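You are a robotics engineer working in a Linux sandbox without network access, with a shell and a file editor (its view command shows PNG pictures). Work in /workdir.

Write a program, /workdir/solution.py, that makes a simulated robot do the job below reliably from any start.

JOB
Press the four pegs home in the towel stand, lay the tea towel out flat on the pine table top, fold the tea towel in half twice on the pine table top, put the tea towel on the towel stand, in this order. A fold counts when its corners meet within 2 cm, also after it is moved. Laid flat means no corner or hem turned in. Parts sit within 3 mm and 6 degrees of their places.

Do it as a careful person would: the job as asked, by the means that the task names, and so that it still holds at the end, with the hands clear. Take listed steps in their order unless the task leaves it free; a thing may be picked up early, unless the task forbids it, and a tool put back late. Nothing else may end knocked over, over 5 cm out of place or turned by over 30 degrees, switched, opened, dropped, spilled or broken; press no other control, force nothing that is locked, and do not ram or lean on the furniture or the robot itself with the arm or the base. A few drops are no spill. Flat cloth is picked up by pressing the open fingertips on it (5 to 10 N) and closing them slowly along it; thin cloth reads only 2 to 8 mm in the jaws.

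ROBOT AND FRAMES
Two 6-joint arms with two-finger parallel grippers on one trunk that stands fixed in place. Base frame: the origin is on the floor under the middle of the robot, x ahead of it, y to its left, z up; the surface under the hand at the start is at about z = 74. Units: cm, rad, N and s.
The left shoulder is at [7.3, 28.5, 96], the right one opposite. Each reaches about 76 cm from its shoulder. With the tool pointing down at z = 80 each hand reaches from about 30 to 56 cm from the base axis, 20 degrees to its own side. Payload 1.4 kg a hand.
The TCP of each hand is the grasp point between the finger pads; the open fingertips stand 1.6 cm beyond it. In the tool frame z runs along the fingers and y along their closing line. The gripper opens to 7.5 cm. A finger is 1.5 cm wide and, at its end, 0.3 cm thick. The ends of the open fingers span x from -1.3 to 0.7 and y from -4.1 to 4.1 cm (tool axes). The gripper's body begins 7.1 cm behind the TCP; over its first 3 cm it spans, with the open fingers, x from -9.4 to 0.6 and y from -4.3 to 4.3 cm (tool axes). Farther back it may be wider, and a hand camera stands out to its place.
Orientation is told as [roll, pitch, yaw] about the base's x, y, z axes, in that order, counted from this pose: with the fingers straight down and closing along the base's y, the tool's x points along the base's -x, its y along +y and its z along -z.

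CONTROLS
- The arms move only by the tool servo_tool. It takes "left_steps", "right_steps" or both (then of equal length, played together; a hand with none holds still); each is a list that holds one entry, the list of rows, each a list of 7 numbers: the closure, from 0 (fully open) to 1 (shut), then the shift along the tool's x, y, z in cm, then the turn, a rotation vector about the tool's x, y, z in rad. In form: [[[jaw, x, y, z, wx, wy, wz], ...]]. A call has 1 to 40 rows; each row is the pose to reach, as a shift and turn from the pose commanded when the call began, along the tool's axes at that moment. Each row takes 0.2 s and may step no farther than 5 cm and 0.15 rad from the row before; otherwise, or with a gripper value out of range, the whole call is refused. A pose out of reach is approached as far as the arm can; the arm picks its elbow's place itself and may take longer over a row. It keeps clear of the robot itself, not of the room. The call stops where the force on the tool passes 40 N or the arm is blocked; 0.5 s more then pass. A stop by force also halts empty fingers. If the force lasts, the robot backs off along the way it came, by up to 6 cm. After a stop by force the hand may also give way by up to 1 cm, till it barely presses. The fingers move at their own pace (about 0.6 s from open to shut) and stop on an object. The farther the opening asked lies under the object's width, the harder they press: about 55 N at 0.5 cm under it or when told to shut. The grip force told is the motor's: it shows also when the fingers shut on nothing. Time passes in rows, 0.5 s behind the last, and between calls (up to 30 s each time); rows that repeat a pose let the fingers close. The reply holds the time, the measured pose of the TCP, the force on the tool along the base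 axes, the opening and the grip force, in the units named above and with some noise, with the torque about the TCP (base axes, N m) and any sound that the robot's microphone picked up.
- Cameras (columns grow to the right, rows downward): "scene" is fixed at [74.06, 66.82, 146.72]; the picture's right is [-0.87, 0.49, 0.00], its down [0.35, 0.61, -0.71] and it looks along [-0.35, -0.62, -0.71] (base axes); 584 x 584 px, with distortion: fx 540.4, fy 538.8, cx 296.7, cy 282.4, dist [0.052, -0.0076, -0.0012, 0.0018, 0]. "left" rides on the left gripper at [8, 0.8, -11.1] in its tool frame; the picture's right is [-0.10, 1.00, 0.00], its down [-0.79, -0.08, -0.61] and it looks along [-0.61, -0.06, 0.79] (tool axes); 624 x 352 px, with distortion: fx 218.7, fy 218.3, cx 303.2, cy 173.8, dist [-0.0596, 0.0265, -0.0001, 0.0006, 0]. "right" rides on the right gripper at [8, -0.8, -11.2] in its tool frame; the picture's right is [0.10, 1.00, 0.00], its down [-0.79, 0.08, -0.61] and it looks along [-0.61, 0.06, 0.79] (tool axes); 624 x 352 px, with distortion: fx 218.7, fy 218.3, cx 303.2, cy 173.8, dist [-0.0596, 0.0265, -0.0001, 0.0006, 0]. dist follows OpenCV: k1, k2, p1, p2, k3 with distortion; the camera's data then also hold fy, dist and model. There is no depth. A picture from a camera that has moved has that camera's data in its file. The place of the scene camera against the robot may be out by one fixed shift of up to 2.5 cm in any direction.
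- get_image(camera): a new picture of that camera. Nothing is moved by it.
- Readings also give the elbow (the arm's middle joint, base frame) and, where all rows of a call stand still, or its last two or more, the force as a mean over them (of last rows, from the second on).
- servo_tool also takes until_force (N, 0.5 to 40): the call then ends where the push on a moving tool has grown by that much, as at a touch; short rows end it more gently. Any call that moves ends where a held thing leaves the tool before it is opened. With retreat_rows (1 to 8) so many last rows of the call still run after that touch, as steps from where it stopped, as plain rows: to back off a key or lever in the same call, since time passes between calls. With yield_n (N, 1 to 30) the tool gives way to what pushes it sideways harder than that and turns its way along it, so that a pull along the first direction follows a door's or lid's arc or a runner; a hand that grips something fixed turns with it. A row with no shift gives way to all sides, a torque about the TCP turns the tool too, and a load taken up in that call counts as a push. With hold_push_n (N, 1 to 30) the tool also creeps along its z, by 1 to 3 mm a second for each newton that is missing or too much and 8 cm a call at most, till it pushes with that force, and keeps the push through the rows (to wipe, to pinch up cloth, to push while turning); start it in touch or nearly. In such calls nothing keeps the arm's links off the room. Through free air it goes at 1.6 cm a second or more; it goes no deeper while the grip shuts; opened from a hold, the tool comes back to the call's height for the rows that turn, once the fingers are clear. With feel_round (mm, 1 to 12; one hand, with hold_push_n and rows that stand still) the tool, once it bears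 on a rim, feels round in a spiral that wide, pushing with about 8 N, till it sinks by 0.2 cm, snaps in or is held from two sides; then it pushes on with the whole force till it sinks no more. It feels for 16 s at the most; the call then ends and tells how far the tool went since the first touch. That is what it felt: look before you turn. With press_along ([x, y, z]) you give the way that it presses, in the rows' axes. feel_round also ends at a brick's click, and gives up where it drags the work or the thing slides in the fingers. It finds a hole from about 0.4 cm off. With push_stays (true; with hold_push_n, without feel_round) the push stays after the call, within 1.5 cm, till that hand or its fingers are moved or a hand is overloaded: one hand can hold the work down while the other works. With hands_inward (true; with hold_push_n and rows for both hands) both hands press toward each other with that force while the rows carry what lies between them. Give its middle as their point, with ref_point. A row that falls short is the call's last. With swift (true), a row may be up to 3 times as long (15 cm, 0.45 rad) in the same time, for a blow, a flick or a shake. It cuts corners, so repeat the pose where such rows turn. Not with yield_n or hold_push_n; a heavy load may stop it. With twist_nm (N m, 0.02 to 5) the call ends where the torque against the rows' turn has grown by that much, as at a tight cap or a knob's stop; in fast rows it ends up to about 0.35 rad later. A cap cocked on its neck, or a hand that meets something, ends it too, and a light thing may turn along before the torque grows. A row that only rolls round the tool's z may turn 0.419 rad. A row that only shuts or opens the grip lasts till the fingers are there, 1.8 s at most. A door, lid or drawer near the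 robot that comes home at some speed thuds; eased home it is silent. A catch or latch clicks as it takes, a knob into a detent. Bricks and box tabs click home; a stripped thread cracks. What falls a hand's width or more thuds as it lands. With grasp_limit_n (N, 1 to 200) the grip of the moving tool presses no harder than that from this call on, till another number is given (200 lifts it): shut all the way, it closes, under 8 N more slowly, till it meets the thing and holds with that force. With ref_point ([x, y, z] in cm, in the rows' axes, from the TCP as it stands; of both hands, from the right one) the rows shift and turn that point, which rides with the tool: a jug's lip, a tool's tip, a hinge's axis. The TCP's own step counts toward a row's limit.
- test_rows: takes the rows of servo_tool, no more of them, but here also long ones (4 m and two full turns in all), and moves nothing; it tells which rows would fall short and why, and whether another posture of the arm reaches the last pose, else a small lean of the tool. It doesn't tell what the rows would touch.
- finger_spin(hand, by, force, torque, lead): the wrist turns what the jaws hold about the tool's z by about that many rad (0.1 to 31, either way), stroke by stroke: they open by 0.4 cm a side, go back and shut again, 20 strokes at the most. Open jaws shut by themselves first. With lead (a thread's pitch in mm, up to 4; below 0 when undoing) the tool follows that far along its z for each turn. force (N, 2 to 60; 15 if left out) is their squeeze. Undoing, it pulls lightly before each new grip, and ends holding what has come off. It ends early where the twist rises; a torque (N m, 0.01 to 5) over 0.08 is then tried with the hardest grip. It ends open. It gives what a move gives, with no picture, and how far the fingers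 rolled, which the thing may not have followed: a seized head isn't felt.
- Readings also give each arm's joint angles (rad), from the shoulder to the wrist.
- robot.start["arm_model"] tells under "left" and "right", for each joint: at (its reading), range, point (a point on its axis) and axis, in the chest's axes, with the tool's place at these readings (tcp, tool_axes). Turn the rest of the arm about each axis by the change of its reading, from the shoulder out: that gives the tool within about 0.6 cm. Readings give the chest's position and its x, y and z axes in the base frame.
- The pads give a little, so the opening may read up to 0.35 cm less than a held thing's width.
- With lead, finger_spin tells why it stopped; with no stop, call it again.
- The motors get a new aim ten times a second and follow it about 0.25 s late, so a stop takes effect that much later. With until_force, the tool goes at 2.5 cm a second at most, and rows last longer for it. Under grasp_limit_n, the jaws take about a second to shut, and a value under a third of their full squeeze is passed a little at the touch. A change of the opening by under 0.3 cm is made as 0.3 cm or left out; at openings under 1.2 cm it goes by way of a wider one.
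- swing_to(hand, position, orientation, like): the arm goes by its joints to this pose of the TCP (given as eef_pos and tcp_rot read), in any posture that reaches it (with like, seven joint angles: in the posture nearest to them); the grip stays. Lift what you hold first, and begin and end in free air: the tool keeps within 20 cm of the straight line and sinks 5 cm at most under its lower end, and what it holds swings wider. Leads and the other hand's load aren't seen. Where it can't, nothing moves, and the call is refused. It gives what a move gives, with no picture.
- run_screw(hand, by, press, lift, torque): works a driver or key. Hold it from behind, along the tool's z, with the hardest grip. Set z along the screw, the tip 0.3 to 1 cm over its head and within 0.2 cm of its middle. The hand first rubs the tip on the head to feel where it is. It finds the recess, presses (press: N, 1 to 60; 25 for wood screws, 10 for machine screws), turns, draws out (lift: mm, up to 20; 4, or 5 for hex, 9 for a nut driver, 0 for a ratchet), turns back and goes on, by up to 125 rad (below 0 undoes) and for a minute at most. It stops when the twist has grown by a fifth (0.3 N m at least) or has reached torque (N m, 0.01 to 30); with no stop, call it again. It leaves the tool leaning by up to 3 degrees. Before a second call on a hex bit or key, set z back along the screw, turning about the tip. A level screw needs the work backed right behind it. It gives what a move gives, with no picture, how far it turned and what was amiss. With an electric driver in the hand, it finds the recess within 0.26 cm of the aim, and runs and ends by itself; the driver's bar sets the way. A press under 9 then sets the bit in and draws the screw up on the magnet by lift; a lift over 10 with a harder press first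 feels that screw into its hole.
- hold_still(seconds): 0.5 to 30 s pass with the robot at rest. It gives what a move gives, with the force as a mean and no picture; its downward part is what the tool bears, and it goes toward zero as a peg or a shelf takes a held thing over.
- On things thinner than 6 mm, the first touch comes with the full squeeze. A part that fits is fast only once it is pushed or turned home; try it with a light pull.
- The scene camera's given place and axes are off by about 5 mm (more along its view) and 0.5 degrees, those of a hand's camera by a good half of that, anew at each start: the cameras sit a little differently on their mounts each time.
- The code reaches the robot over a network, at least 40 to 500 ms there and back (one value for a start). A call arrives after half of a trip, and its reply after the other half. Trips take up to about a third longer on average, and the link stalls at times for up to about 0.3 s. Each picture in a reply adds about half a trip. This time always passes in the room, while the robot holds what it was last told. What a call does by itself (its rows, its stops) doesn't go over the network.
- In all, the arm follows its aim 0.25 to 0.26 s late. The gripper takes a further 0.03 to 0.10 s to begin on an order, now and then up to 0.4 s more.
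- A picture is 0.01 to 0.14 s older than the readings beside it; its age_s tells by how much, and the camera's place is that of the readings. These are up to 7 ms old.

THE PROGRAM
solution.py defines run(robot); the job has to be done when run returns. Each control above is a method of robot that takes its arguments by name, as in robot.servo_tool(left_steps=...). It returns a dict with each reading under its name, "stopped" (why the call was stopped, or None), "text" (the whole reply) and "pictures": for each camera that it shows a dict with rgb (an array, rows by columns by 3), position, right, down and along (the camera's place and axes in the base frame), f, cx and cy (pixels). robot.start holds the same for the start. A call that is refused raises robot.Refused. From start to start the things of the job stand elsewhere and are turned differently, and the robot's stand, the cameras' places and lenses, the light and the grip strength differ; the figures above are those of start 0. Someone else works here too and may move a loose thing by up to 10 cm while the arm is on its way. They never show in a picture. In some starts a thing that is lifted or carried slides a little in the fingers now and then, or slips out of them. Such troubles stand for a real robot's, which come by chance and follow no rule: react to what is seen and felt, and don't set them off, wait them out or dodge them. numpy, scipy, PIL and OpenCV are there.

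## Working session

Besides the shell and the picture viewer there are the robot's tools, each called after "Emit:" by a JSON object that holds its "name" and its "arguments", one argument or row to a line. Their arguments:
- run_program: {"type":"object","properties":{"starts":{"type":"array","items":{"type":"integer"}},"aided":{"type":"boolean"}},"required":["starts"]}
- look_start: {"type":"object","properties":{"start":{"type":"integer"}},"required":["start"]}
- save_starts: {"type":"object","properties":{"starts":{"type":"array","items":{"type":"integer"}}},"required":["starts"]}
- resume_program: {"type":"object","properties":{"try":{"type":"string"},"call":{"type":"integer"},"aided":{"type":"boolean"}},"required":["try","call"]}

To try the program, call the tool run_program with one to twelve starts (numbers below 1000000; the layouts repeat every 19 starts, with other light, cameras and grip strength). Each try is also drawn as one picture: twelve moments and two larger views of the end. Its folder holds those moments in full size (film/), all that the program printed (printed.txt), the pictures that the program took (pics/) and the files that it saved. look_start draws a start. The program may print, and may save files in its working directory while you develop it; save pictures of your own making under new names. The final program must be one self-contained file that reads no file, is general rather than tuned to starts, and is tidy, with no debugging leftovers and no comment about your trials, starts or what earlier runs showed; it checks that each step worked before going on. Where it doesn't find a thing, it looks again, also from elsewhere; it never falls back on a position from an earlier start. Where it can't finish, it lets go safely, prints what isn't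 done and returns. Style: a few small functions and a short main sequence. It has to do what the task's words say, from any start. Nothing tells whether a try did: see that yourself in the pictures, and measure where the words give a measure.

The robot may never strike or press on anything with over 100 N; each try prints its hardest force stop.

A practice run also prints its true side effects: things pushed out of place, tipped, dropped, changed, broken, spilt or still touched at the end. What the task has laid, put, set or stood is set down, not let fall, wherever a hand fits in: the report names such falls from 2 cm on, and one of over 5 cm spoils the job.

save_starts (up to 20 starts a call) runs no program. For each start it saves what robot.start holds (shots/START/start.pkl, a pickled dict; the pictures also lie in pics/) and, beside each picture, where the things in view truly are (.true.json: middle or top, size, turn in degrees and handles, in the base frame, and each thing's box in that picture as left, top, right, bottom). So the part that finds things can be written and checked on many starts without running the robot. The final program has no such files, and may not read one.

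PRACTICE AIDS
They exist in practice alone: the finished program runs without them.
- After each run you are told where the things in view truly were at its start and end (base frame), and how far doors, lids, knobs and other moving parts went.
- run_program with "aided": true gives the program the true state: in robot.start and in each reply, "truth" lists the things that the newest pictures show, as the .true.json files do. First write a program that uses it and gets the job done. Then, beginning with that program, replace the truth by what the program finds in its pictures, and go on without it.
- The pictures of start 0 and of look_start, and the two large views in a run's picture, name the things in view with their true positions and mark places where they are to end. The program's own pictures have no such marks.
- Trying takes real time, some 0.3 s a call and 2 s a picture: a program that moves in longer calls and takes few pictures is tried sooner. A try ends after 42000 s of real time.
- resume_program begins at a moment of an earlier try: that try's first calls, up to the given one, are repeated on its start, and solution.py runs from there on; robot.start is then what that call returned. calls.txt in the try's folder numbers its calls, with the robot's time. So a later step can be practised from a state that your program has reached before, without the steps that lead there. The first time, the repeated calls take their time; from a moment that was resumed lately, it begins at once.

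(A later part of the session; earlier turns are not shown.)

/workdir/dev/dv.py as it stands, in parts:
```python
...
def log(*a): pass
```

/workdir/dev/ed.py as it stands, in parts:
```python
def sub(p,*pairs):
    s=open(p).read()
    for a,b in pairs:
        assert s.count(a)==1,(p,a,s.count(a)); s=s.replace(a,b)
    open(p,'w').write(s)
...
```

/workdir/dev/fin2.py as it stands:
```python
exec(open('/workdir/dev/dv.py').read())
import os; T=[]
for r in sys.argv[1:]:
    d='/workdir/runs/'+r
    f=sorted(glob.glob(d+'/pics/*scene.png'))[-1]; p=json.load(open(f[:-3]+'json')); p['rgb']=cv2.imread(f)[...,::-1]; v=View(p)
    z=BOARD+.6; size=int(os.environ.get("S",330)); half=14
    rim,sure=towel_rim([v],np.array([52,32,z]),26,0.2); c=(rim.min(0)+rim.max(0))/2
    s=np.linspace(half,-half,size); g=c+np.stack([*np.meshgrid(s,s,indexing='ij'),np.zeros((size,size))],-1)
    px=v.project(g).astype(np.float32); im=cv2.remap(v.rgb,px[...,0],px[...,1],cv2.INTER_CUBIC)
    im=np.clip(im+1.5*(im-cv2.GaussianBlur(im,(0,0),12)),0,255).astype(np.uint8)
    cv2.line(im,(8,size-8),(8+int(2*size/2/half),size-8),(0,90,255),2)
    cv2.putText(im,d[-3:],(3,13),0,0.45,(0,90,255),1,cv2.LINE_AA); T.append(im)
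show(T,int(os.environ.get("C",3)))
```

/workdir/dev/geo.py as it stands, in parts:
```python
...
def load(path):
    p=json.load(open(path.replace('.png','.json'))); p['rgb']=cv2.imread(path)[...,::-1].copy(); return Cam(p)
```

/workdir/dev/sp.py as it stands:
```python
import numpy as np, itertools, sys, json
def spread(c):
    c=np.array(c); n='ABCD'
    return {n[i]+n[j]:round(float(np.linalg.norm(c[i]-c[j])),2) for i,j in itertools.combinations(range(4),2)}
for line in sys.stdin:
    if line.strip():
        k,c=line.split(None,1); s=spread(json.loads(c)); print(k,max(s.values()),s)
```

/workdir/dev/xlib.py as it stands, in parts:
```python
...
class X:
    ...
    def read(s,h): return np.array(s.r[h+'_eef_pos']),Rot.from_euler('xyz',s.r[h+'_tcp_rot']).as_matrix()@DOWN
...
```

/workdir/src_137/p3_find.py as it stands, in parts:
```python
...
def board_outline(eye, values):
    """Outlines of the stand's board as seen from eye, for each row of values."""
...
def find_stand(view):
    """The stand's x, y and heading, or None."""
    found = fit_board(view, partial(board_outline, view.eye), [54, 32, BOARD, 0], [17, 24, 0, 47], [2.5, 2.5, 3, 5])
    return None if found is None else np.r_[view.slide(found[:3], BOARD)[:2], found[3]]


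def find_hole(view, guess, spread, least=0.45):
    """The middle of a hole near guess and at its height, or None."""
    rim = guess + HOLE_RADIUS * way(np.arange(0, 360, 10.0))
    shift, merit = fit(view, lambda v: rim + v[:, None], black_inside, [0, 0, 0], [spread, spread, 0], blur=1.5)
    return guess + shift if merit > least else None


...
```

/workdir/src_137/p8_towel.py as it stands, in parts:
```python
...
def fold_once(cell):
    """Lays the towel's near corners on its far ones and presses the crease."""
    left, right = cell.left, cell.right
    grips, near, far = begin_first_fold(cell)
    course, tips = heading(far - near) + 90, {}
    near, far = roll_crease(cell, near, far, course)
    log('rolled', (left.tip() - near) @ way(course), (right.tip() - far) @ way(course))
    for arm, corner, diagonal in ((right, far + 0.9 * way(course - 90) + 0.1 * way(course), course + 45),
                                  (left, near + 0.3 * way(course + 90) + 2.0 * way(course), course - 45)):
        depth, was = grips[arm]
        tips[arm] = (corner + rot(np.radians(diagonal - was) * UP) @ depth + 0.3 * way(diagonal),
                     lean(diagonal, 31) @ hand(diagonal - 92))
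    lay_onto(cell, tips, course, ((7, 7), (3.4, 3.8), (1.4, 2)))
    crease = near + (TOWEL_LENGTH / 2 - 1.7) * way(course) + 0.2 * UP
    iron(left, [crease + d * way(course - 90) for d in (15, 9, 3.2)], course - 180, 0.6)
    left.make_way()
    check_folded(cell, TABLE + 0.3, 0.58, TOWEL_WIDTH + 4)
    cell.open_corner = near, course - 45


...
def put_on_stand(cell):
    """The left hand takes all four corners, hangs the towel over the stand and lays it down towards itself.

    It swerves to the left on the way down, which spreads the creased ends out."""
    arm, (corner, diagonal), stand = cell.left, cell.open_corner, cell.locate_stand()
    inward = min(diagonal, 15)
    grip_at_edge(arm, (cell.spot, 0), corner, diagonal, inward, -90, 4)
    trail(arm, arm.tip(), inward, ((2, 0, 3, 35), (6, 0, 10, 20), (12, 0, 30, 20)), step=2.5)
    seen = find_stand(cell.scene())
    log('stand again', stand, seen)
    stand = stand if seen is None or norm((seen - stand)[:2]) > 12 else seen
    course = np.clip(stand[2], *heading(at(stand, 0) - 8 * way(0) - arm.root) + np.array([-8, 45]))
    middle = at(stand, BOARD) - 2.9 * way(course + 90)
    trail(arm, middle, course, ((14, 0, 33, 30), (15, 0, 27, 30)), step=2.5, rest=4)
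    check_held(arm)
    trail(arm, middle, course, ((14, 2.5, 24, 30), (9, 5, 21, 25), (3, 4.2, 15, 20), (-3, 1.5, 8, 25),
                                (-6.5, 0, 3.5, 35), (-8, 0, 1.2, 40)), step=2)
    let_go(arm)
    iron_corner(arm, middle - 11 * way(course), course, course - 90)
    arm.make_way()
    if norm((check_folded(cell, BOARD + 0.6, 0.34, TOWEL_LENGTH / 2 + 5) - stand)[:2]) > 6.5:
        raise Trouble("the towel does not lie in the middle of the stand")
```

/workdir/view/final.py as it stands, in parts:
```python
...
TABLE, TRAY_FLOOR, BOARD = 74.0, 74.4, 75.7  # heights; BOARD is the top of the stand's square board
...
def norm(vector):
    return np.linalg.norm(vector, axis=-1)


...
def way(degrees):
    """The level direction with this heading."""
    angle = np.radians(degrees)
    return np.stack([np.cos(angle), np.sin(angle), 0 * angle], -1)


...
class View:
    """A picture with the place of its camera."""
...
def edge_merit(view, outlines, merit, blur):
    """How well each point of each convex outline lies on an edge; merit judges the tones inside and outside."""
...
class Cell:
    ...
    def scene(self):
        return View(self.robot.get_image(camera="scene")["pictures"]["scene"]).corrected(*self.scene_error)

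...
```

View /workdir/view/a.png

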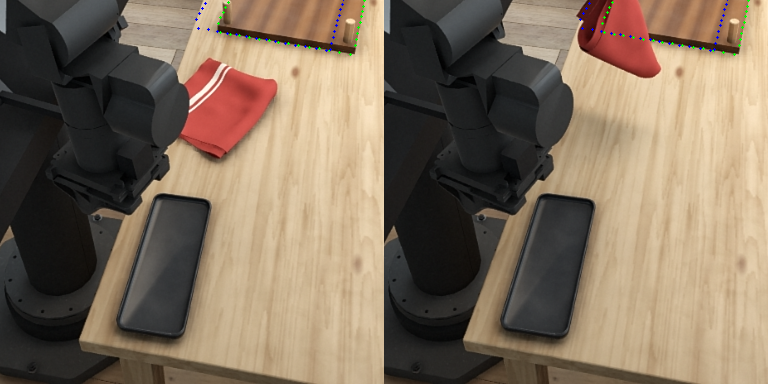

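```bash
cd /workdir; cat > /tmp/e.py <<'E'
exec(open('dev/ed.py').read())
sub('src/p3_find.py',('''def find_hole(view''','''def follow_stand(view, known):
    """The stand's known place, or a new one if that fits the view better."""
    def merit(stand):
        return edge_merit(view, board_outline(view.eye, np.insert(stand, 2, BOARD)[None]), browner_inside, 1).mean()

    seen = find_stand(view)
    return known if seen is None or norm((seen - known)[:2]) > 12 else max(known, seen, key=merit)


def find_hole(view'''))
sub('src/p8_towel.py',('''    seen = find_stand(cell.scene())
    log('stand again', stand, seen)
    stand = stand if seen is None or norm((seen - stand)[:2]) > 12 else seen
''','''    stand = follow_stand(cell.scene(), stand)
'''),("near + 0.3 * way(course + 90) + 2.0 * way(course)","near + 0.3 * way(course + 90) + 2.2 * way(course)"))
E
python3 /tmp/e.py; cat > /tmp/a.py <<'E'
exec(open('/workdir/dev/dv.py').read())
exec(open('/workdir/src/p3_find.py').read())
import pickle
def L(f):
    o=pickle.load(open(f,'rb')); v=View.__new__(View); v.__dict__.update(o); v.rgb=v.rgb.astype(np.float32); return v
v=L('/workdir/runs/137_start294/v208_scene.pkl'); print(follow_stand(v,np.array([49.74,35.59,-4.76])))
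v=L('/workdir/runs/137_start294/v205_scene.pkl'); print(follow_stand(v,np.array([46.74,38.59,-4.76])))
E
python3 /tmp/a.py; python3 dev/final.py; cp view/final.py solution.py; rm -rf src_138; cp -r src src_138; python3 -m pyflakes solution.py 2>&1 | head; wc -l solution.py; grep -n "log(\|truth\|open(\|pickle" solution.py
```

```text
[49.74 35.59 -4.76]
[49.75 35.58 -4.78]
big find_miss 30
big shake_out 26
1551 lines ['log(']
python3.13: No module named pyflakes
1551 solution.py
285:    change = np.nan_to_num(sample(np.log((view.rgb + 30) / (before.rgb + 30)), view.project(grid)))
364:    image = np.where(view.hidden, np.nan, np.log(red * blue / green ** 2))
```

Emit:
{"name": "run_program", "arguments": {
  "starts": [299,300,301,302,303,304,305,306,307,308,309,310]
}}

```text
start 299: the program ran to its end; ended at 943 s after 583 calls; force stops 0; side effects: none; picture: runs/138_start299/film.png
truly, at the start (base frame, cm): towel stand middle [52.2, 27.8, 74.8], turned -106.0 degrees; pine peg middle [36.8, -23.6, 77.4], turned -91.0 degrees; pine peg middle [36.7, -28.8, 77.4], turned -91.0 degrees; pine peg middle [36.6, -34.0, 77.4], turned -91.0 degrees; pine peg middle [36.5, -39.2, 77.4], turned -91.0 degrees; tea towel middle [58.4, -30.1, 75.2], its own corners [[44.1, -16.2, 74.1], [46.0, -40.5, 74.1], [71.2, -42.8, 74.1], [70.9, -19.5, 74.1]], 48% lying open; pine table top top [69.5, 40.0, 74.0], turned -90.0 degrees; towel stand top [52.2, 27.8, 75.7], turned -106.0 degrees; peg tray middle [36.6, -31.4, 74.6], turned -91.0 degrees
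truly, at the end (base frame, cm): towel stand middle [52.0, 27.8, 74.8], turned -106.0 degrees; pine peg middle [67.1, 36.1, 77.5], turned -12.0 degrees; pine peg middle [43.7, 42.9, 77.5], turned 3.0 degrees; pine peg middle [60.3, 12.7, 77.5], turned -14.0 degrees; pine peg middle [36.9, 19.5, 77.5], turned -6.0 degrees; tea towel middle [54.4, 27.8, 76.5], its own corners [[42.5, 28.0, 76.4], [43.2, 26.2, 75.8], [41.8, 26.7, 75.8], [41.8, 26.7, 76.1]], 27% lying open; pine table top top [69.5, 40.0, 74.0], turned -90.0 degrees; towel stand top [52.0, 27.8, 75.7], turned -106.0 degrees; peg tray middle [36.6, -31.4, 74.6], turned -91.0 degrees

start 300: the program ran to its end; ended at 798 s after 551 calls; force stops 0; side effects: none; picture: runs/138_start300/film.png
truly, at the start (base frame, cm): towel stand middle [51.7, 41.1, 74.8], turned -104.0 degrees; pine peg middle [36.8, -19.1, 77.4], turned -89.0 degrees; pine peg middle [36.9, -24.3, 77.4], turned -89.0 degrees; pine peg middle [36.9, -29.5, 77.4], turned -89.0 degrees; pine peg middle [37.0, -34.7, 77.4], turned -89.0 degrees; tea towel middle [58.4, -30.1, 75.2], its own corners [[44.1, -16.2, 74.1], [46.0, -40.5, 74.1], [71.2, -42.8, 74.1], [70.9, -19.5, 74.1]], 48% lying open; pine table top top [69.5, 40.0, 74.0], turned -90.0 degrees; towel stand top [51.7, 41.1, 75.7], turned -104.0 degrees; peg tray middle [36.9, -26.9, 74.6], turned -89.0 degrees
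truly, at the end (base frame, cm): towel stand middle [51.7, 41.1, 74.8], turned -104.0 degrees; pine peg middle [60.6, 26.3, 77.5], turned -27.0 degrees; pine peg middle [42.9, 55.9, 77.5], turned 17.0 degrees; pine peg middle [66.6, 50.0, 77.5], turned 9.0 degrees; pine peg middle [36.9, 32.3, 77.5], turned 6.0 degrees; tea towel middle [53.1, 41.5, 76.2], its own corners [[41.4, 36.9, 76.2], [41.7, 37.5, 75.8], [41.5, 37.4, 76.0], [41.4, 37.7, 76.1]], 27% lying open; pine table top top [69.5, 40.0, 74.0], turned -90.0 degrees; towel stand top [51.7, 41.1, 75.7], turned -104.0 degrees; peg tray middle [36.9, -26.9, 74.6], turned -89.0 degrees

start 301: the program ran to its end; ended at 803 s after 568 calls; force stops 0; side effects: none; picture: runs/138_start301/film.png
truly, at the start (base frame, cm): towel stand middle [49.5, 39.2, 74.8], turned -81.0 degrees; pine peg middle [36.6, -23.7, 77.4], turned -91.0 degrees; pine peg middle [36.5, -28.9, 77.4], turned -91.0 degrees; pine peg middle [36.4, -34.1, 77.4], turned -91.0 degrees; pine peg middle [36.3, -39.3, 77.4], turned -91.0 degrees; tea towel middle [58.4, -30.1, 75.2], its own corners [[44.1, -16.2, 74.1], [46.0, -40.5, 74.1], [71.2, -42.8, 74.1], [70.9, -19.5, 74.1]], 48% lying open; pine table top top [69.5, 40.0, 74.0], turned -90.0 degrees; towel stand top [49.5, 39.2, 75.7], turned -81.0 degrees; peg tray middle [36.4, -31.5, 74.6], turned -91.0 degrees
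truly, at the end (base frame, cm): towel stand middle [49.5, 39.2, 74.8], turned -81.0 degrees; pine peg middle [35.6, 49.4, 77.5], turned 13.0 degrees; pine peg middle [59.7, 53.1, 77.5], turned 12.0 degrees; pine peg middle [63.4, 28.9, 77.5], turned 0.0 degrees; pine peg middle [39.3, 25.2, 77.5], turned 2.0 degrees; tea towel middle [51.2, 39.3, 76.6], its own corners [[40.2, 34.3, 76.1], [41.6, 33.0, 75.8], [40.6, 33.5, 75.9], [40.6, 33.4, 76.1]], 25% lying open; pine table top top [69.5, 40.0, 74.0], turned -90.0 degrees; towel stand top [49.5, 39.2, 75.7], turned -81.0 degrees; peg tray middle [36.4, -31.5, 74.6], turned -91.0 degrees

start 302: the program ran to its end; ended at 948 s after 563 calls; force stops 0; side effects: none; picture: runs/138_start302/film.png
truly, at the start (base frame, cm): towel stand middle [49.2, 34.2, 74.8], turned -74.0 degrees; pine peg middle [37.0, -23.4, 77.4], turned -89.0 degrees; pine peg middle [37.1, -28.6, 77.4], turned -89.0 degrees; pine peg middle [37.1, -33.8, 77.4], turned -89.0 degrees; pine peg middle [37.2, -39.0, 77.4], turned -89.0 degrees; tea towel middle [58.4, -30.1, 75.2], its own corners [[44.1, -16.2, 74.1], [46.0, -40.5, 74.1], [71.2, -42.8, 74.1], [70.9, -19.5, 74.1]], 48% lying open; pine table top top [69.5, 40.0, 74.0], turned -90.0 degrees; towel stand top [49.2, 34.2, 75.7], turned -74.0 degrees; peg tray middle [37.1, -31.2, 74.6], turned -89.0 degrees
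truly, at the end (base frame, cm): towel stand middle [49.0, 34.2, 74.8], turned -74.0 degrees; pine peg middle [57.4, 49.3, 77.5], turned 1.0 degrees; pine peg middle [33.9, 42.6, 77.5], turned 11.0 degrees; pine peg middle [64.1, 25.8, 77.5], turned -1.0 degrees; pine peg middle [40.5, 19.1, 77.5], turned -8.0 degrees; tea towel middle [49.7, 35.3, 76.3], its own corners [[39.5, 28.3, 76.4], [39.4, 28.1, 75.8], [39.2, 28.6, 75.9], [39.7, 28.9, 76.3]], 27% lying open; pine table top top [69.5, 40.0, 74.0], turned -90.0 degrees; towel stand top [49.0, 34.2, 75.7], turned -74.0 degrees; peg tray middle [37.1, -31.2, 74.6], turned -89.0 degrees

start 303: the program ran to its end; ended at 754 s after 546 calls; force stops 0; side effects: none; picture: runs/138_start303/film.png
truly, at the start (base frame, cm): towel stand middle [51.1, 36.0, 74.8], turned -68.0 degrees; pine peg middle [37.5, -20.9, 77.4], turned -89.0 degrees; pine peg middle [37.6, -26.1, 77.4], turned -89.0 degrees; pine peg middle [37.7, -31.3, 77.4], turned -89.0 degrees; pine peg middle [37.8, -36.5, 77.4], turned -89.0 degrees; tea towel middle [58.4, -30.1, 75.2], its own corners [[44.1, -16.2, 74.1], [46.0, -40.5, 74.1], [71.2, -42.8, 74.1], [70.9, -19.5, 74.1]], 48% lying open; pine table top top [69.5, 40.0, 74.0], turned -90.0 degrees; towel stand top [51.1, 36.0, 75.7], turned -68.0 degrees; peg tray middle [37.7, -28.7, 74.6], turned -89.0 degrees
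truly, at the end (base frame, cm): towel stand middle [50.8, 35.9, 74.8], turned -68.0 degrees; pine peg middle [66.7, 29.2, 77.5], turned -23.0 degrees; pine peg middle [57.5, 51.8, 77.5], turned 8.0 degrees; pine peg middle [34.9, 42.7, 77.5], turned 19.0 degrees; pine peg middle [44.0, 20.0, 77.5], turned -7.0 degrees; tea towel middle [50.8, 36.8, 76.3], its own corners [[42.1, 28.3, 76.3], [41.4, 28.9, 75.8], [41.2, 28.8, 76.0], [41.9, 28.7, 76.1]], 27% lying open; pine table top top [69.5, 40.0, 74.0], turned -90.0 degrees; towel stand top [50.8, 35.9, 75.7], turned -68.0 degrees; peg tray middle [37.7, -28.7, 74.6], turned -89.0 degrees

start 304: the program ran to its end; ended at 876 s after 606 calls; force stops 0; side effects: none; picture: runs/138_start304/film.png
truly, at the start (base frame, cm): towel stand middle [47.8, 27.0, 74.8], turned -93.0 degrees; pine peg middle [35.9, -19.9, 77.4], turned -88.0 degrees; pine peg middle [36.2, -25.0, 77.4], turned -88.0 degrees; pine peg middle [36.4, -30.2, 77.4], turned -88.0 degrees; pine peg middle [36.6, -35.4, 77.4], turned -88.0 degrees; tea towel middle [58.4, -30.1, 75.2], its own corners [[44.1, -16.2, 74.1], [46.0, -40.5, 74.1], [71.2, -42.8, 74.1], [70.9, -19.5, 74.1]], 48% lying open; pine table top top [69.5, 40.0, 74.0], turned -90.0 degrees; towel stand top [47.8, 27.0, 75.7], turned -93.0 degrees; peg tray middle [36.3, -27.6, 74.6], turned -88.0 degrees
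truly, at the end (base frame, cm): towel stand middle [47.8, 27.0, 74.8], turned -93.0 degrees; pine peg middle [59.3, 14.2, 77.5], turned -39.0 degrees; pine peg middle [60.7, 38.5, 77.5], turned -12.0 degrees; pine peg middle [36.4, 40.0, 77.5], turned 19.0 degrees; pine peg middle [34.8, 15.6, 77.5], turned -16.0 degrees; tea towel middle [49.0, 27.0, 76.3], its own corners [[37.4, 24.0, 76.3], [36.8, 24.1, 75.8], [36.7, 24.4, 75.9], [37.3, 24.2, 76.1]], 27% lying open; pine table top top [69.5, 40.0, 74.0], turned -90.0 degrees; towel stand top [47.8, 27.0, 75.7], turned -93.0 degrees; peg tray middle [36.3, -27.7, 74.6], turned -88.0 degrees

start 305: the program ran to its end; ended at 1102 s after 729 calls; force stops 0; side effects: none; picture: runs/138_start305/film.png
truly, at the start (base frame, cm): towel stand middle [51.6, 34.0, 74.8], turned -111.0 degrees; pine peg middle [37.6, -23.8, 77.4], turned -94.0 degrees; pine peg middle [37.2, -29.0, 77.4], turned -94.0 degrees; pine peg middle [36.9, -34.2, 77.4], turned -94.0 degrees; pine peg middle [36.5, -39.4, 77.4], turned -94.0 degrees; tea towel middle [58.4, -30.1, 75.2], its own corners [[44.1, -16.2, 74.1], [46.0, -40.5, 74.1], [71.2, -42.8, 74.1], [70.9, -19.5, 74.1]], 48% lying open; pine table top top [69.5, 40.0, 74.0], turned -90.0 degrees; towel stand top [51.6, 34.0, 75.7], turned -111.0 degrees; peg tray middle [37.1, -31.6, 74.6], turned -94.0 degrees
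truly, at the end (base frame, cm): towel stand middle [51.5, 34.0, 74.8], turned -111.0 degrees; pine peg middle [67.3, 41.0, 77.5], turned -10.0 degrees; pine peg middle [44.5, 49.8, 77.5], turned 13.0 degrees; pine peg middle [35.7, 27.0, 77.5], turned -13.0 degrees; pine peg middle [58.5, 18.2, 77.5], turned -2.0 degrees; tea towel middle [38.9, 1.7, 74.6], its own corners [[27.0, -1.7, 74.9], [28.6, -1.6, 74.0], [27.5, -1.8, 74.1], [26.8, -1.9, 74.3]], 28% lying open; pine table top top [69.5, 40.0, 74.0], turned -90.0 degrees; towel stand top [51.5, 34.0, 75.7], turned -111.0 degrees; peg tray middle [37.1, -31.6, 74.6], turned -94.0 degrees
Stopped because the towel's layers could not all be gripped. Not done: put it on the stand.

start 306: the program ran to its end; ended at 897 s after 550 calls; force stops 0; side effects: none; picture: runs/138_start306/film.png
truly, at the start (base frame, cm): towel stand middle [49.7, 41.4, 74.8], turned -82.0 degrees; pine peg middle [37.3, -19.6, 77.4], turned -95.0 degrees; pine peg middle [36.9, -24.8, 77.4], turned -95.0 degrees; pine peg middle [36.5, -30.0, 77.4], turned -95.0 degrees; pine peg middle [36.0, -35.2, 77.4], turned -95.0 degrees; tea towel middle [58.4, -30.1, 75.2], its own corners [[44.1, -16.2, 74.1], [46.0, -40.5, 74.1], [71.2, -42.8, 74.1], [70.9, -19.5, 74.1]], 48% lying open; pine table top top [69.5, 40.0, 74.0], turned -90.0 degrees; towel stand top [49.7, 41.4, 75.7], turned -82.0 degrees; peg tray middle [36.7, -27.4, 74.6], turned -95.0 degrees
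truly, at the end (base frame, cm): towel stand middle [49.6, 41.4, 74.8], turned -82.0 degrees; pine peg middle [63.3, 30.9, 77.5], turned -22.0 degrees; pine peg middle [60.0, 55.1, 77.5], turned 4.0 degrees; pine peg middle [35.9, 51.9, 77.5], turned 23.0 degrees; pine peg middle [39.1, 27.7, 77.5], turned -2.0 degrees; tea towel middle [50.7, 42.5, 76.2], its own corners [[39.0, 37.4, 76.3], [39.2, 38.0, 75.8], [39.1, 38.8, 75.9], [39.3, 38.3, 76.1]], 28% lying open; pine table top top [69.5, 40.0, 74.0], turned -90.0 degrees; towel stand top [49.6, 41.4, 75.7], turned -82.0 degrees; peg tray middle [36.7, -27.4, 74.6], turned -95.0 degrees

start 307: the program ran to its end; ended at 780 s after 561 calls; force stops 0; side effects: none; picture: runs/138_start307/film.png
truly, at the start (base frame, cm): towel stand middle [51.1, 34.1, 74.8], turned -65.0 degrees; pine peg middle [35.9, -23.4, 77.4], turned -89.0 degrees; pine peg middle [36.0, -28.6, 77.4], turned -89.0 degrees; pine peg middle [36.1, -33.8, 77.4], turned -89.0 degrees; pine peg middle [36.2, -39.0, 77.4], turned -89.0 degrees; tea towel middle [58.4, -30.1, 75.2], its own corners [[44.1, -16.2, 74.1], [46.0, -40.5, 74.1], [71.2, -42.8, 74.1], [70.9, -19.5, 74.1]], 48% lying open; pine table top top [69.5, 40.0, 74.0], turned -90.0 degrees; towel stand top [51.1, 34.1, 75.7], turned -65.0 degrees; peg tray middle [36.0, -31.2, 74.6], turned -89.0 degrees
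truly, at the end (base frame, cm): towel stand middle [51.0, 34.1, 74.8], turned -66.0 degrees; pine peg middle [34.8, 40.2, 77.5], turned -3.0 degrees; pine peg middle [57.0, 50.3, 77.5], turned 12.0 degrees; pine peg middle [67.1, 28.1, 77.5], turned 1.0 degrees; pine peg middle [44.9, 18.0, 77.5], turned -7.0 degrees; tea towel middle [52.7, 34.5, 76.3], its own corners [[42.8, 26.7, 76.2], [43.4, 27.4, 75.8], [42.7, 27.2, 76.0], [42.3, 27.0, 76.1]], 27% lying open; pine table top top [69.5, 40.0, 74.0], turned -90.0 degrees; towel stand top [51.0, 34.1, 75.7], turned -66.0 degrees; peg tray middle [36.0, -31.1, 74.6], turned -89.0 degrees

start 308: the program ran to its end; ended at 796 s after 550 calls; force stops 1, the hardest at 40 N; side effects: none; picture: runs/138_start308/film.png
truly, at the start (base frame, cm): towel stand middle [52.1, 24.2, 74.8], turned -116.0 degrees; pine peg middle [36.4, -20.9, 77.4], turned -86.0 degrees; pine peg middle [36.8, -26.1, 77.4], turned -86.0 degrees; pine peg middle [37.2, -31.3, 77.4], turned -86.0 degrees; pine peg middle [37.5, -36.5, 77.4], turned -86.0 degrees; tea towel middle [58.4, -30.1, 75.2], its own corners [[44.1, -16.2, 74.1], [46.0, -40.5, 74.1], [71.2, -42.8, 74.1], [70.9, -19.5, 74.1]], 48% lying open; pine table top top [69.5, 40.0, 74.0], turned -90.0 degrees; towel stand top [52.1, 24.2, 75.7], turned -116.0 degrees; peg tray middle [37.0, -28.7, 74.6], turned -86.0 degrees
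truly, at the end (base frame, cm): towel stand middle [52.2, 24.2, 74.8], turned -116.0 degrees; pine peg middle [68.5, 29.7, 77.5], turned -20.0 degrees; pine peg middle [46.6, 40.5, 77.5], turned 2.0 degrees; pine peg middle [35.9, 18.6, 77.5], turned -20.0 degrees; pine peg middle [57.8, 7.8, 77.5], turned -16.0 degrees; tea towel middle [51.9, 24.5, 76.3], its own corners [[39.9, 24.2, 76.3], [40.3, 25.3, 75.8], [40.1, 25.0, 75.9], [40.0, 25.3, 76.1]], 27% lying open; pine table top top [69.5, 40.0, 74.0], turned -90.0 degrees; towel stand top [52.2, 24.2, 75.7], turned -116.0 degrees; peg tray middle [37.0, -28.7, 74.6], turned -86.0 degrees

start 309: the program ran to its end; ended at 950 s after 662 calls; force stops 0; side effects: none; picture: runs/138_start309/film.png
truly, at the start (base frame, cm): towel stand middle [49.5, 34.2, 74.8], turned -69.0 degrees; pine peg middle [38.3, -23.5, 77.4], turned -93.0 degrees; pine peg middle [38.0, -28.7, 77.4], turned -93.0 degrees; pine peg middle [37.7, -33.9, 77.4], turned -93.0 degrees; pine peg middle [37.4, -39.1, 77.4], turned -93.0 degrees; tea towel middle [58.4, -30.1, 75.2], its own corners [[44.1, -16.2, 74.1], [46.0, -40.5, 74.1], [71.2, -42.8, 74.1], [70.9, -19.5, 74.1]], 48% lying open; pine table top top [69.5, 40.0, 74.0], turned -90.0 degrees; towel stand top [49.5, 34.2, 75.7], turned -69.0 degrees; peg tray middle [37.8, -31.3, 74.6], turned -93.0 degrees
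truly, at the end (base frame, cm): towel stand middle [49.4, 34.2, 74.8], turned -69.0 degrees; pine peg middle [56.5, 49.9, 77.5], turned 2.0 degrees; pine peg middle [33.6, 41.3, 77.5], turned 5.0 degrees; pine peg middle [65.1, 27.1, 77.5], turned -4.0 degrees; pine peg middle [42.2, 18.5, 77.5], turned -9.0 degrees; tea towel middle [49.3, 34.9, 76.3], its own corners [[39.5, 27.3, 76.2], [40.4, 27.0, 75.8], [39.6, 27.4, 75.8], [39.5, 27.5, 76.1]], 26% lying open; pine table top top [69.5, 40.0, 74.0], turned -90.0 degrees; towel stand top [49.4, 34.2, 75.7], turned -69.0 degrees; peg tray middle [37.8, -31.3, 74.6], turned -93.0 degrees

start 310: the program ran to its end; ended at 862 s after 576 calls; force stops 0; side effects: none; picture: runs/138_start310/film.png
truly, at the start (base frame, cm): towel stand middle [50.0, 33.9, 74.8], turned -97.0 degrees; pine peg middle [35.8, -19.5, 77.4], turned -89.0 degrees; pine peg middle [35.9, -24.7, 77.4], turned -89.0 degrees; pine peg middle [36.0, -29.9, 77.4], turned -89.0 degrees; pine peg middle [36.0, -35.1, 77.4], turned -89.0 degrees; tea towel middle [58.4, -30.1, 75.2], its own corners [[44.1, -16.2, 74.1], [46.0, -40.5, 74.1], [71.2, -42.8, 74.1], [70.9, -19.5, 74.1]], 48% lying open; pine table top top [69.5, 40.0, 74.0], turned -90.0 degrees; towel stand top [50.0, 33.9, 75.7], turned -97.0 degrees; peg tray middle [35.9, -27.3, 74.6], turned -89.0 degrees
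truly, at the end (base frame, cm): towel stand middle [49.8, 33.9, 74.8], turned -96.0 degrees; pine peg middle [60.6, 20.4, 77.5], turned -34.0 degrees; pine peg middle [63.3, 44.7, 77.5], turned -2.0 degrees; pine peg middle [39.0, 47.3, 77.5], turned 19.0 degrees; pine peg middle [36.3, 23.1, 77.5], turned -6.0 degrees; tea towel middle [48.5, 35.8, 76.9], its own corners [[35.5, 30.8, 76.1], [41.4, 36.0, 75.8], [37.8, 35.1, 75.8], [36.2, 34.1, 75.8]], 25% lying open; pine table top top [69.5, 40.0, 74.0], turned -90.0 degrees; towel stand top [49.8, 33.9, 75.7], turned -96.0 degrees; peg tray middle [35.9, -27.3, 74.6], turned -89.0 degrees
```

```bash
cd /workdir; python3 dev/sp.py <<'E'
299 [[42.5, 28.0, 76.4], [43.2, 26.2, 75.8], [41.8, 26.7, 75.8], [41.8, 26.7, 76.1]]
300 [[41.4, 36.9, 76.2], [41.7, 37.5, 75.8], [41.5, 37.4, 76.0], [41.4, 37.7, 76.1]]
301 [[40.2, 34.3, 76.1], [41.6, 33.0, 75.8], [40.6, 33.5, 75.9], [40.6, 33.4, 76.1]]
302 [[39.5, 28.3, 76.4], [39.4, 28.1, 75.8], [39.2, 28.6, 75.9], [39.7, 28.9, 76.3]]
303 [[42.1, 28.3, 76.3], [41.4, 28.9, 75.8], [41.2, 28.8, 76.0], [41.9, 28.7, 76.1]]
304 [[37.4, 24.0, 76.3], [36.8, 24.1, 75.8], [36.7, 24.4, 75.9], [37.3, 24.2, 76.1]]
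305 [[27.0, -1.7, 74.9], [28.6, -1.6, 74.0], [27.5, -1.8, 74.1], [26.8, -1.9, 74.3]]
306 [[39.0, 37.4, 76.3], [39.2, 38.0, 75.8], [39.1, 38.8, 75.9], [39.3, 38.3, 76.1]]
307 [[42.8, 26.7, 76.2], [43.4, 27.4, 75.8], [42.7, 27.2, 76.0], [42.3, 27.0, 76.1]]
308 [[39.9, 24.2, 76.3], [40.3, 25.3, 75.8], [40.1, 25.0, 75.9], [40.0, 25.3, 76.1]]
309 [[39.5, 27.3, 76.2], [40.4, 27.0, 75.8], [39.6, 27.4, 75.8], [39.5, 27.5, 76.1]]
310 [[35.5, 30.8, 76.1], [41.4, 36.0, 75.8], [37.8, 35.1, 75.8], [36.2, 34.1, 75.8]]
E
cat src/p4_cloth.py; cat dev/cu.py; cat runs/138_start310/printed.txt | head
```

```text
299 2.02 {'AB': 2.02, 'AC': 1.59, 'AD': 1.51, 'BC': 1.49, 'BD': 1.52, 'CD': 0.3}
300 0.81 {'AB': 0.78, 'AC': 0.55, 'AD': 0.81, 'BC': 0.3, 'BD': 0.47, 'CD': 0.33}
301 1.93 {'AB': 1.93, 'AC': 0.92, 'AD': 0.98, 'BC': 1.12, 'BD': 1.12, 'CD': 0.22}
302 0.99 {'AB': 0.64, 'AC': 0.66, 'AD': 0.64, 'BC': 0.55, 'BD': 0.99, 'CD': 0.71}
303 1.07 {'AB': 1.05, 'AC': 1.07, 'AD': 0.49, 'BC': 0.3, 'BD': 0.62, 'CD': 0.71}
304 0.9 {'AB': 0.79, 'AC': 0.9, 'AD': 0.3, 'BC': 0.33, 'BD': 0.59, 'CD': 0.66}
305 1.85 {'AB': 1.84, 'AC': 0.95, 'AD': 0.66, 'BC': 1.12, 'BD': 1.85, 'CD': 0.73}
306 1.46 {'AB': 0.81, 'AC': 1.46, 'AD': 0.97, 'BC': 0.81, 'BD': 0.44, 'CD': 0.57}
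307 1.21 {'AB': 1.0, 'AC': 0.55, 'AD': 0.59, 'BC': 0.75, 'BD': 1.21, 'CD': 0.46}
308 1.27 {'AB': 1.27, 'AC': 0.92, 'AD': 1.12, 'BC': 0.37, 'BD': 0.42, 'CD': 0.37}
309 1.07 {'AB': 1.03, 'AC': 0.42, 'AD': 0.22, 'BC': 0.89, 'BD': 1.07, 'CD': 0.33}
310 7.87 {'AB': 7.87, 'AC': 4.89, 'AD': 3.39, 'BC': 3.71, 'BD': 5.54, 'CD': 1.89}


# ---------------------------------------------------------------- finding the towel and room to fold it

def level_grid(middle, half, pitch):
    steps = np.arange(-half, half, pitch)
    return middle + np.stack([*np.meshgrid(steps, steps), np.zeros((len(steps), len(steps)))], -1)


def redness(view, points):
    """How much redder than the rest of the view it is at these points; not a number where they aren't seen."""
    red, green, blue = np.moveaxis(cv2.GaussianBlur(view.rgb, (0, 0), 0.6) + 12, -1, 0)
    image = np.where(view.hidden, np.nan, np.log(red * blue / green ** 2))
    washed_out = (red > 257) & (green < 200)
    return sample((image - np.nanpercentile(image, 30)) * (1 + 0.8 * np.float32(washed_out)), view.project(points))


def towel_rim(views, middle, half, pitch):
    """The outline of the largest red patch within half of middle and at its height, and which points of it are sure.

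    Later views fill in what the first one doesn't show."""
    grid = level_grid(middle, half, pitch)
    red = reduce(lambda old, new: np.where(np.isnan(old), new, old), [redness(view, grid) for view in views])
    stripes = cv2.getStructuringElement(cv2.MORPH_ELLIPSE, (int(3.8 / pitch) | 1,) * 2)
    limit = max(0.5 * np.median(np.append(red[red > 0.3], 0.3)), 0.24)
    mask = cv2.morphologyEx(cv2.medianBlur(np.uint8(red > limit), 3), cv2.MORPH_CLOSE, stripes)
    patches = cv2.findContours(mask, cv2.RETR_EXTERNAL, cv2.CHAIN_APPROX_NONE)[0]
    columns, rows = max(patches, key=cv2.contourArea, default=np.zeros((0, 1, 2), int))[:, 0].T
    unseen = cv2.dilate(np.uint8(np.isnan(red)), np.ones((7, 7)), borderValue=1)
    return grid[rows, columns], unseen[rows, columns] == 0


def matched(view, first, z):
    """The view pitched a little, so that the towel shows in it where it does in the first one."""
    grid = np.array([[(x, y, z) for x in range(30, 110)] for y in range(-45, 45)], float)
    red = np.minimum(redness(first, grid), 0.5)
    views = [view.corrected(motion(view.eye, angle * view.axes[0])) for angle in np.linspace(-0.06, 0.06, 17)]
    misfits = [np.nan_to_num(abs(np.minimum(redness(view, grid), 0.5) - red), nan=0.05).mean() for view in views]
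    return views[np.argmin(misfits)]


def find_towel(views, z):
    """The towel's corners, anticlockwise from the near left one, and the area it covers; or None."""
    rim, sure = towel_rim(views, np.array([62, 8, z]), 66, 0.2)
    if len(rim) < 200 or not sure.all():
        return None
    corners = rim[(rim @ way(135 + 90 * np.arange(4)).T).argmax(0)]
    for k in 3 * [0, 1, 2, 3]:
        corners[k] = rim[(rim @ np.cross(corners[k - 3] - corners[k - 1], UP)).argmax()]
    nearest = np.argmin((corners + np.roll(corners, -1, 0))[:, 0])
    return np.roll(corners, -nearest, 0), cv2.contourArea(np.float32(rim[:, :2]))


def find_corner(view, guess, inward, spread=4.0):
    """The tip of a corner within spread of guess and at its height, with the cloth lying towards inward; or None."""
    rim, sure = towel_rim([view], guess, spread + 8, 0.08)
    depths = np.where(norm(rim - guess) < spread + 0.5, rim @ way(inward), np.inf)
    if not np.isfinite(depths).any():
        return None
    close = norm(rim - rim[depths.argmin()]) < 1
    tip = rim[close & (depths < depths.min() + 0.2)].mean(0)
    return tip if sure[close].all() and norm(tip - guess) < spread else None


def hem_headings(view, tip, inward):
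    """The headings from a corner's tip along its two hems, with the cloth lying towards inward."""
    spokes = towel_rim([view], tip, 10, 0.08)[0] - tip
    angles = (heading(spokes[abs(norm(spokes) - 3.2) < 0.6].T) - inward + 180) % 360 - 180
    return inward + (np.percentile(angles, [20, 80]) if len(angles) else np.zeros(2))


def find_left_behind(view, point, turn, corner, diagonal):
    """The tip of a layer that still lies near corner, beside the lower finger of the hand at this pose; or None."""
    grid = level_grid(corner + way(diagonal), 3.5, 0.1)
    beside = (point - grid) @ turn[:, 1] * np.sign(turn[2, 1]) > 1.4
    red = grid[beside & (norm(grid - grid.mean((0, 1))) < 3.2) & (redness(view, grid) > 0.24)]
    return red[(red @ way(diagonal)).argmin()] + 0.6 * way(diagonal + 45) if len(red) > 100 else None


def find_tray(view):
    """The corners of the empty tray, or None."""
    rim = np.concatenate([np.linspace(a, b, 14)[1:-1] for a, b in zip(TRAY, np.roll(TRAY, -1, 0))])
    found, merit = fit(view, lambda v: laid_out(v, rim), black_inside, [40, -27, TABLE + 1, 0], [10, 15, 0, 25],
                       blur=5, count=9000)
    return laid_out(found[None], TRAY)[0] if merit > 0.2 else None


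def find_edge(view, guess, inward, spread, least=0.2):
    """The point across from guess on the table's edge, with the table lying towards inward; or None."""
    def outline(v):
        return at(guess, TABLE) + line + (v[:, :1] + v[:, 1:] * (line @ way(inward + 90)))[..., None] * way(inward)

    line = np.r_[np.linspace(-12, 12, 49)[:, None] * way(inward + 90), [60 * way(inward)]]
    found, merit = fit(view, outline, table_inside, [0, 0], [spread, 0.04], count=600)
    return at(guess, TABLE) + (found[0] + 0.1) * way(inward) if merit > least else None
# cu.py RUN_startS:n,n,.. ... : rectified close-ups around the open corner (table or stand)
exec(open('/workdir/dev/dv.py').read())
import os; T=[]; size=int(os.environ.get('S',220))
for a in sys.argv[1:]:
  r,ns=a.split(':')
  for n in ns.split(','):
    f=glob.glob(f'/workdir/runs/{r}/pics/{int(n):03d}_*.png')[0]; p=json.load(open(f[:-3]+'json')); p['rgb']=cv2.imread(f)[...,::-1]; v=View(p)
    best=None
    for c,w in ((np.array([30.5,-6.5,74.4]),45+SECOND_COURSE),):
        pass
    e=v.eye; d=v.axes[2]; z=74.5 if e[1]<12 else BOARD+.6
    c=e+d*(z-e[2])/d[2]; rim,_=towel_rim([v],c,16,0.15); w=way(31) if z<75 else way(0)
    c=rim[(rim@w).argmin()]+2.5*w
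    s=np.linspace(5.5,-5.5,size); g=c+np.stack([*np.meshgrid(s,s,indexing='ij'),np.zeros((size,size))],-1)
    px=v.project(g).astype(np.float32); im=cv2.remap(v.rgb,px[...,0],px[...,1],cv2.INTER_CUBIC)
    im=np.clip(im+1.5*(im-cv2.GaussianBlur(im,(0,0),8)),0,255).astype(np.uint8)
    cv2.line(im,(8,size-8),(8+int(2*size/11),size-8),(0,90,255),2)
    cv2.putText(im,r[-3:]+' '+n,(3,13),0,0.45,(0,90,255),1,cv2.LINE_AA); T.append(im)
show(T,int(os.environ.get('C',5)))
```

```bash
cd /workdir; for s in 305 310; do ls runs/138_start$s/pics/*.png | tail -42 | xargs -n1 basename | tr '\n' ' ' | sed 's/.png//g'; echo; done; S=250 C=4 python3 dev/fin2.py 138_start299 138_start301 138_start310 138_start306
```

```text
387_right 408_left 416_left 436_left 438_right 443_left 445_right 448_left 450_right 474_scene 477_right 486_right 499_right 504_left 513_right 515_left 518_right 531_left 539_scene 540_scene 543_left 550_left 568_left 579_left 588_left 596_left 605_left 613_left 630_left 641_left 650_left 658_left 666_left 675_left 691_left 701_left 710_left 719_left 727_left 735_left 756_left 767_left 
264_right 267_right 284_right 295_right 324_left 333_left 354_scene 355_scene 358_right 361_right 375_right 382_right 391_right 411_left 419_left 441_left 443_right 448_left 450_right 453_left 455_right 481_scene 484_right 491_right 507_right 512_left 521_right 523_left 527_right 539_left 547_scene 548_scene 551_left 559_left 567_left 575_left 584_left 598_left 600_scene 609_left 617_scene 619_scene 
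```

View /workdir/view/a.png

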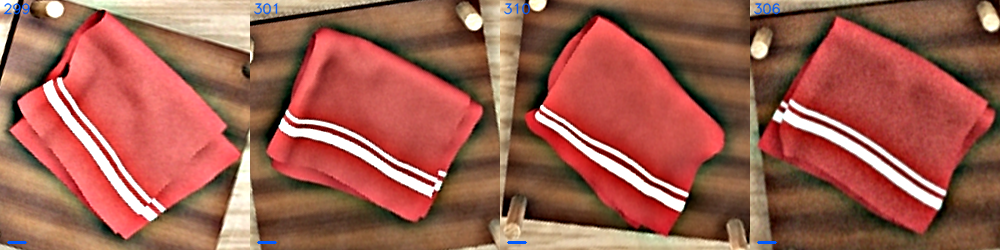

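```bash
cd /workdir; S=200 C=6 python3 dev/cu.py 138_start310:539,551,559,567,575,609 138_start305:531,543,550,568,588,596,605,613,641,658,675,735
```

```text
(no output)
```

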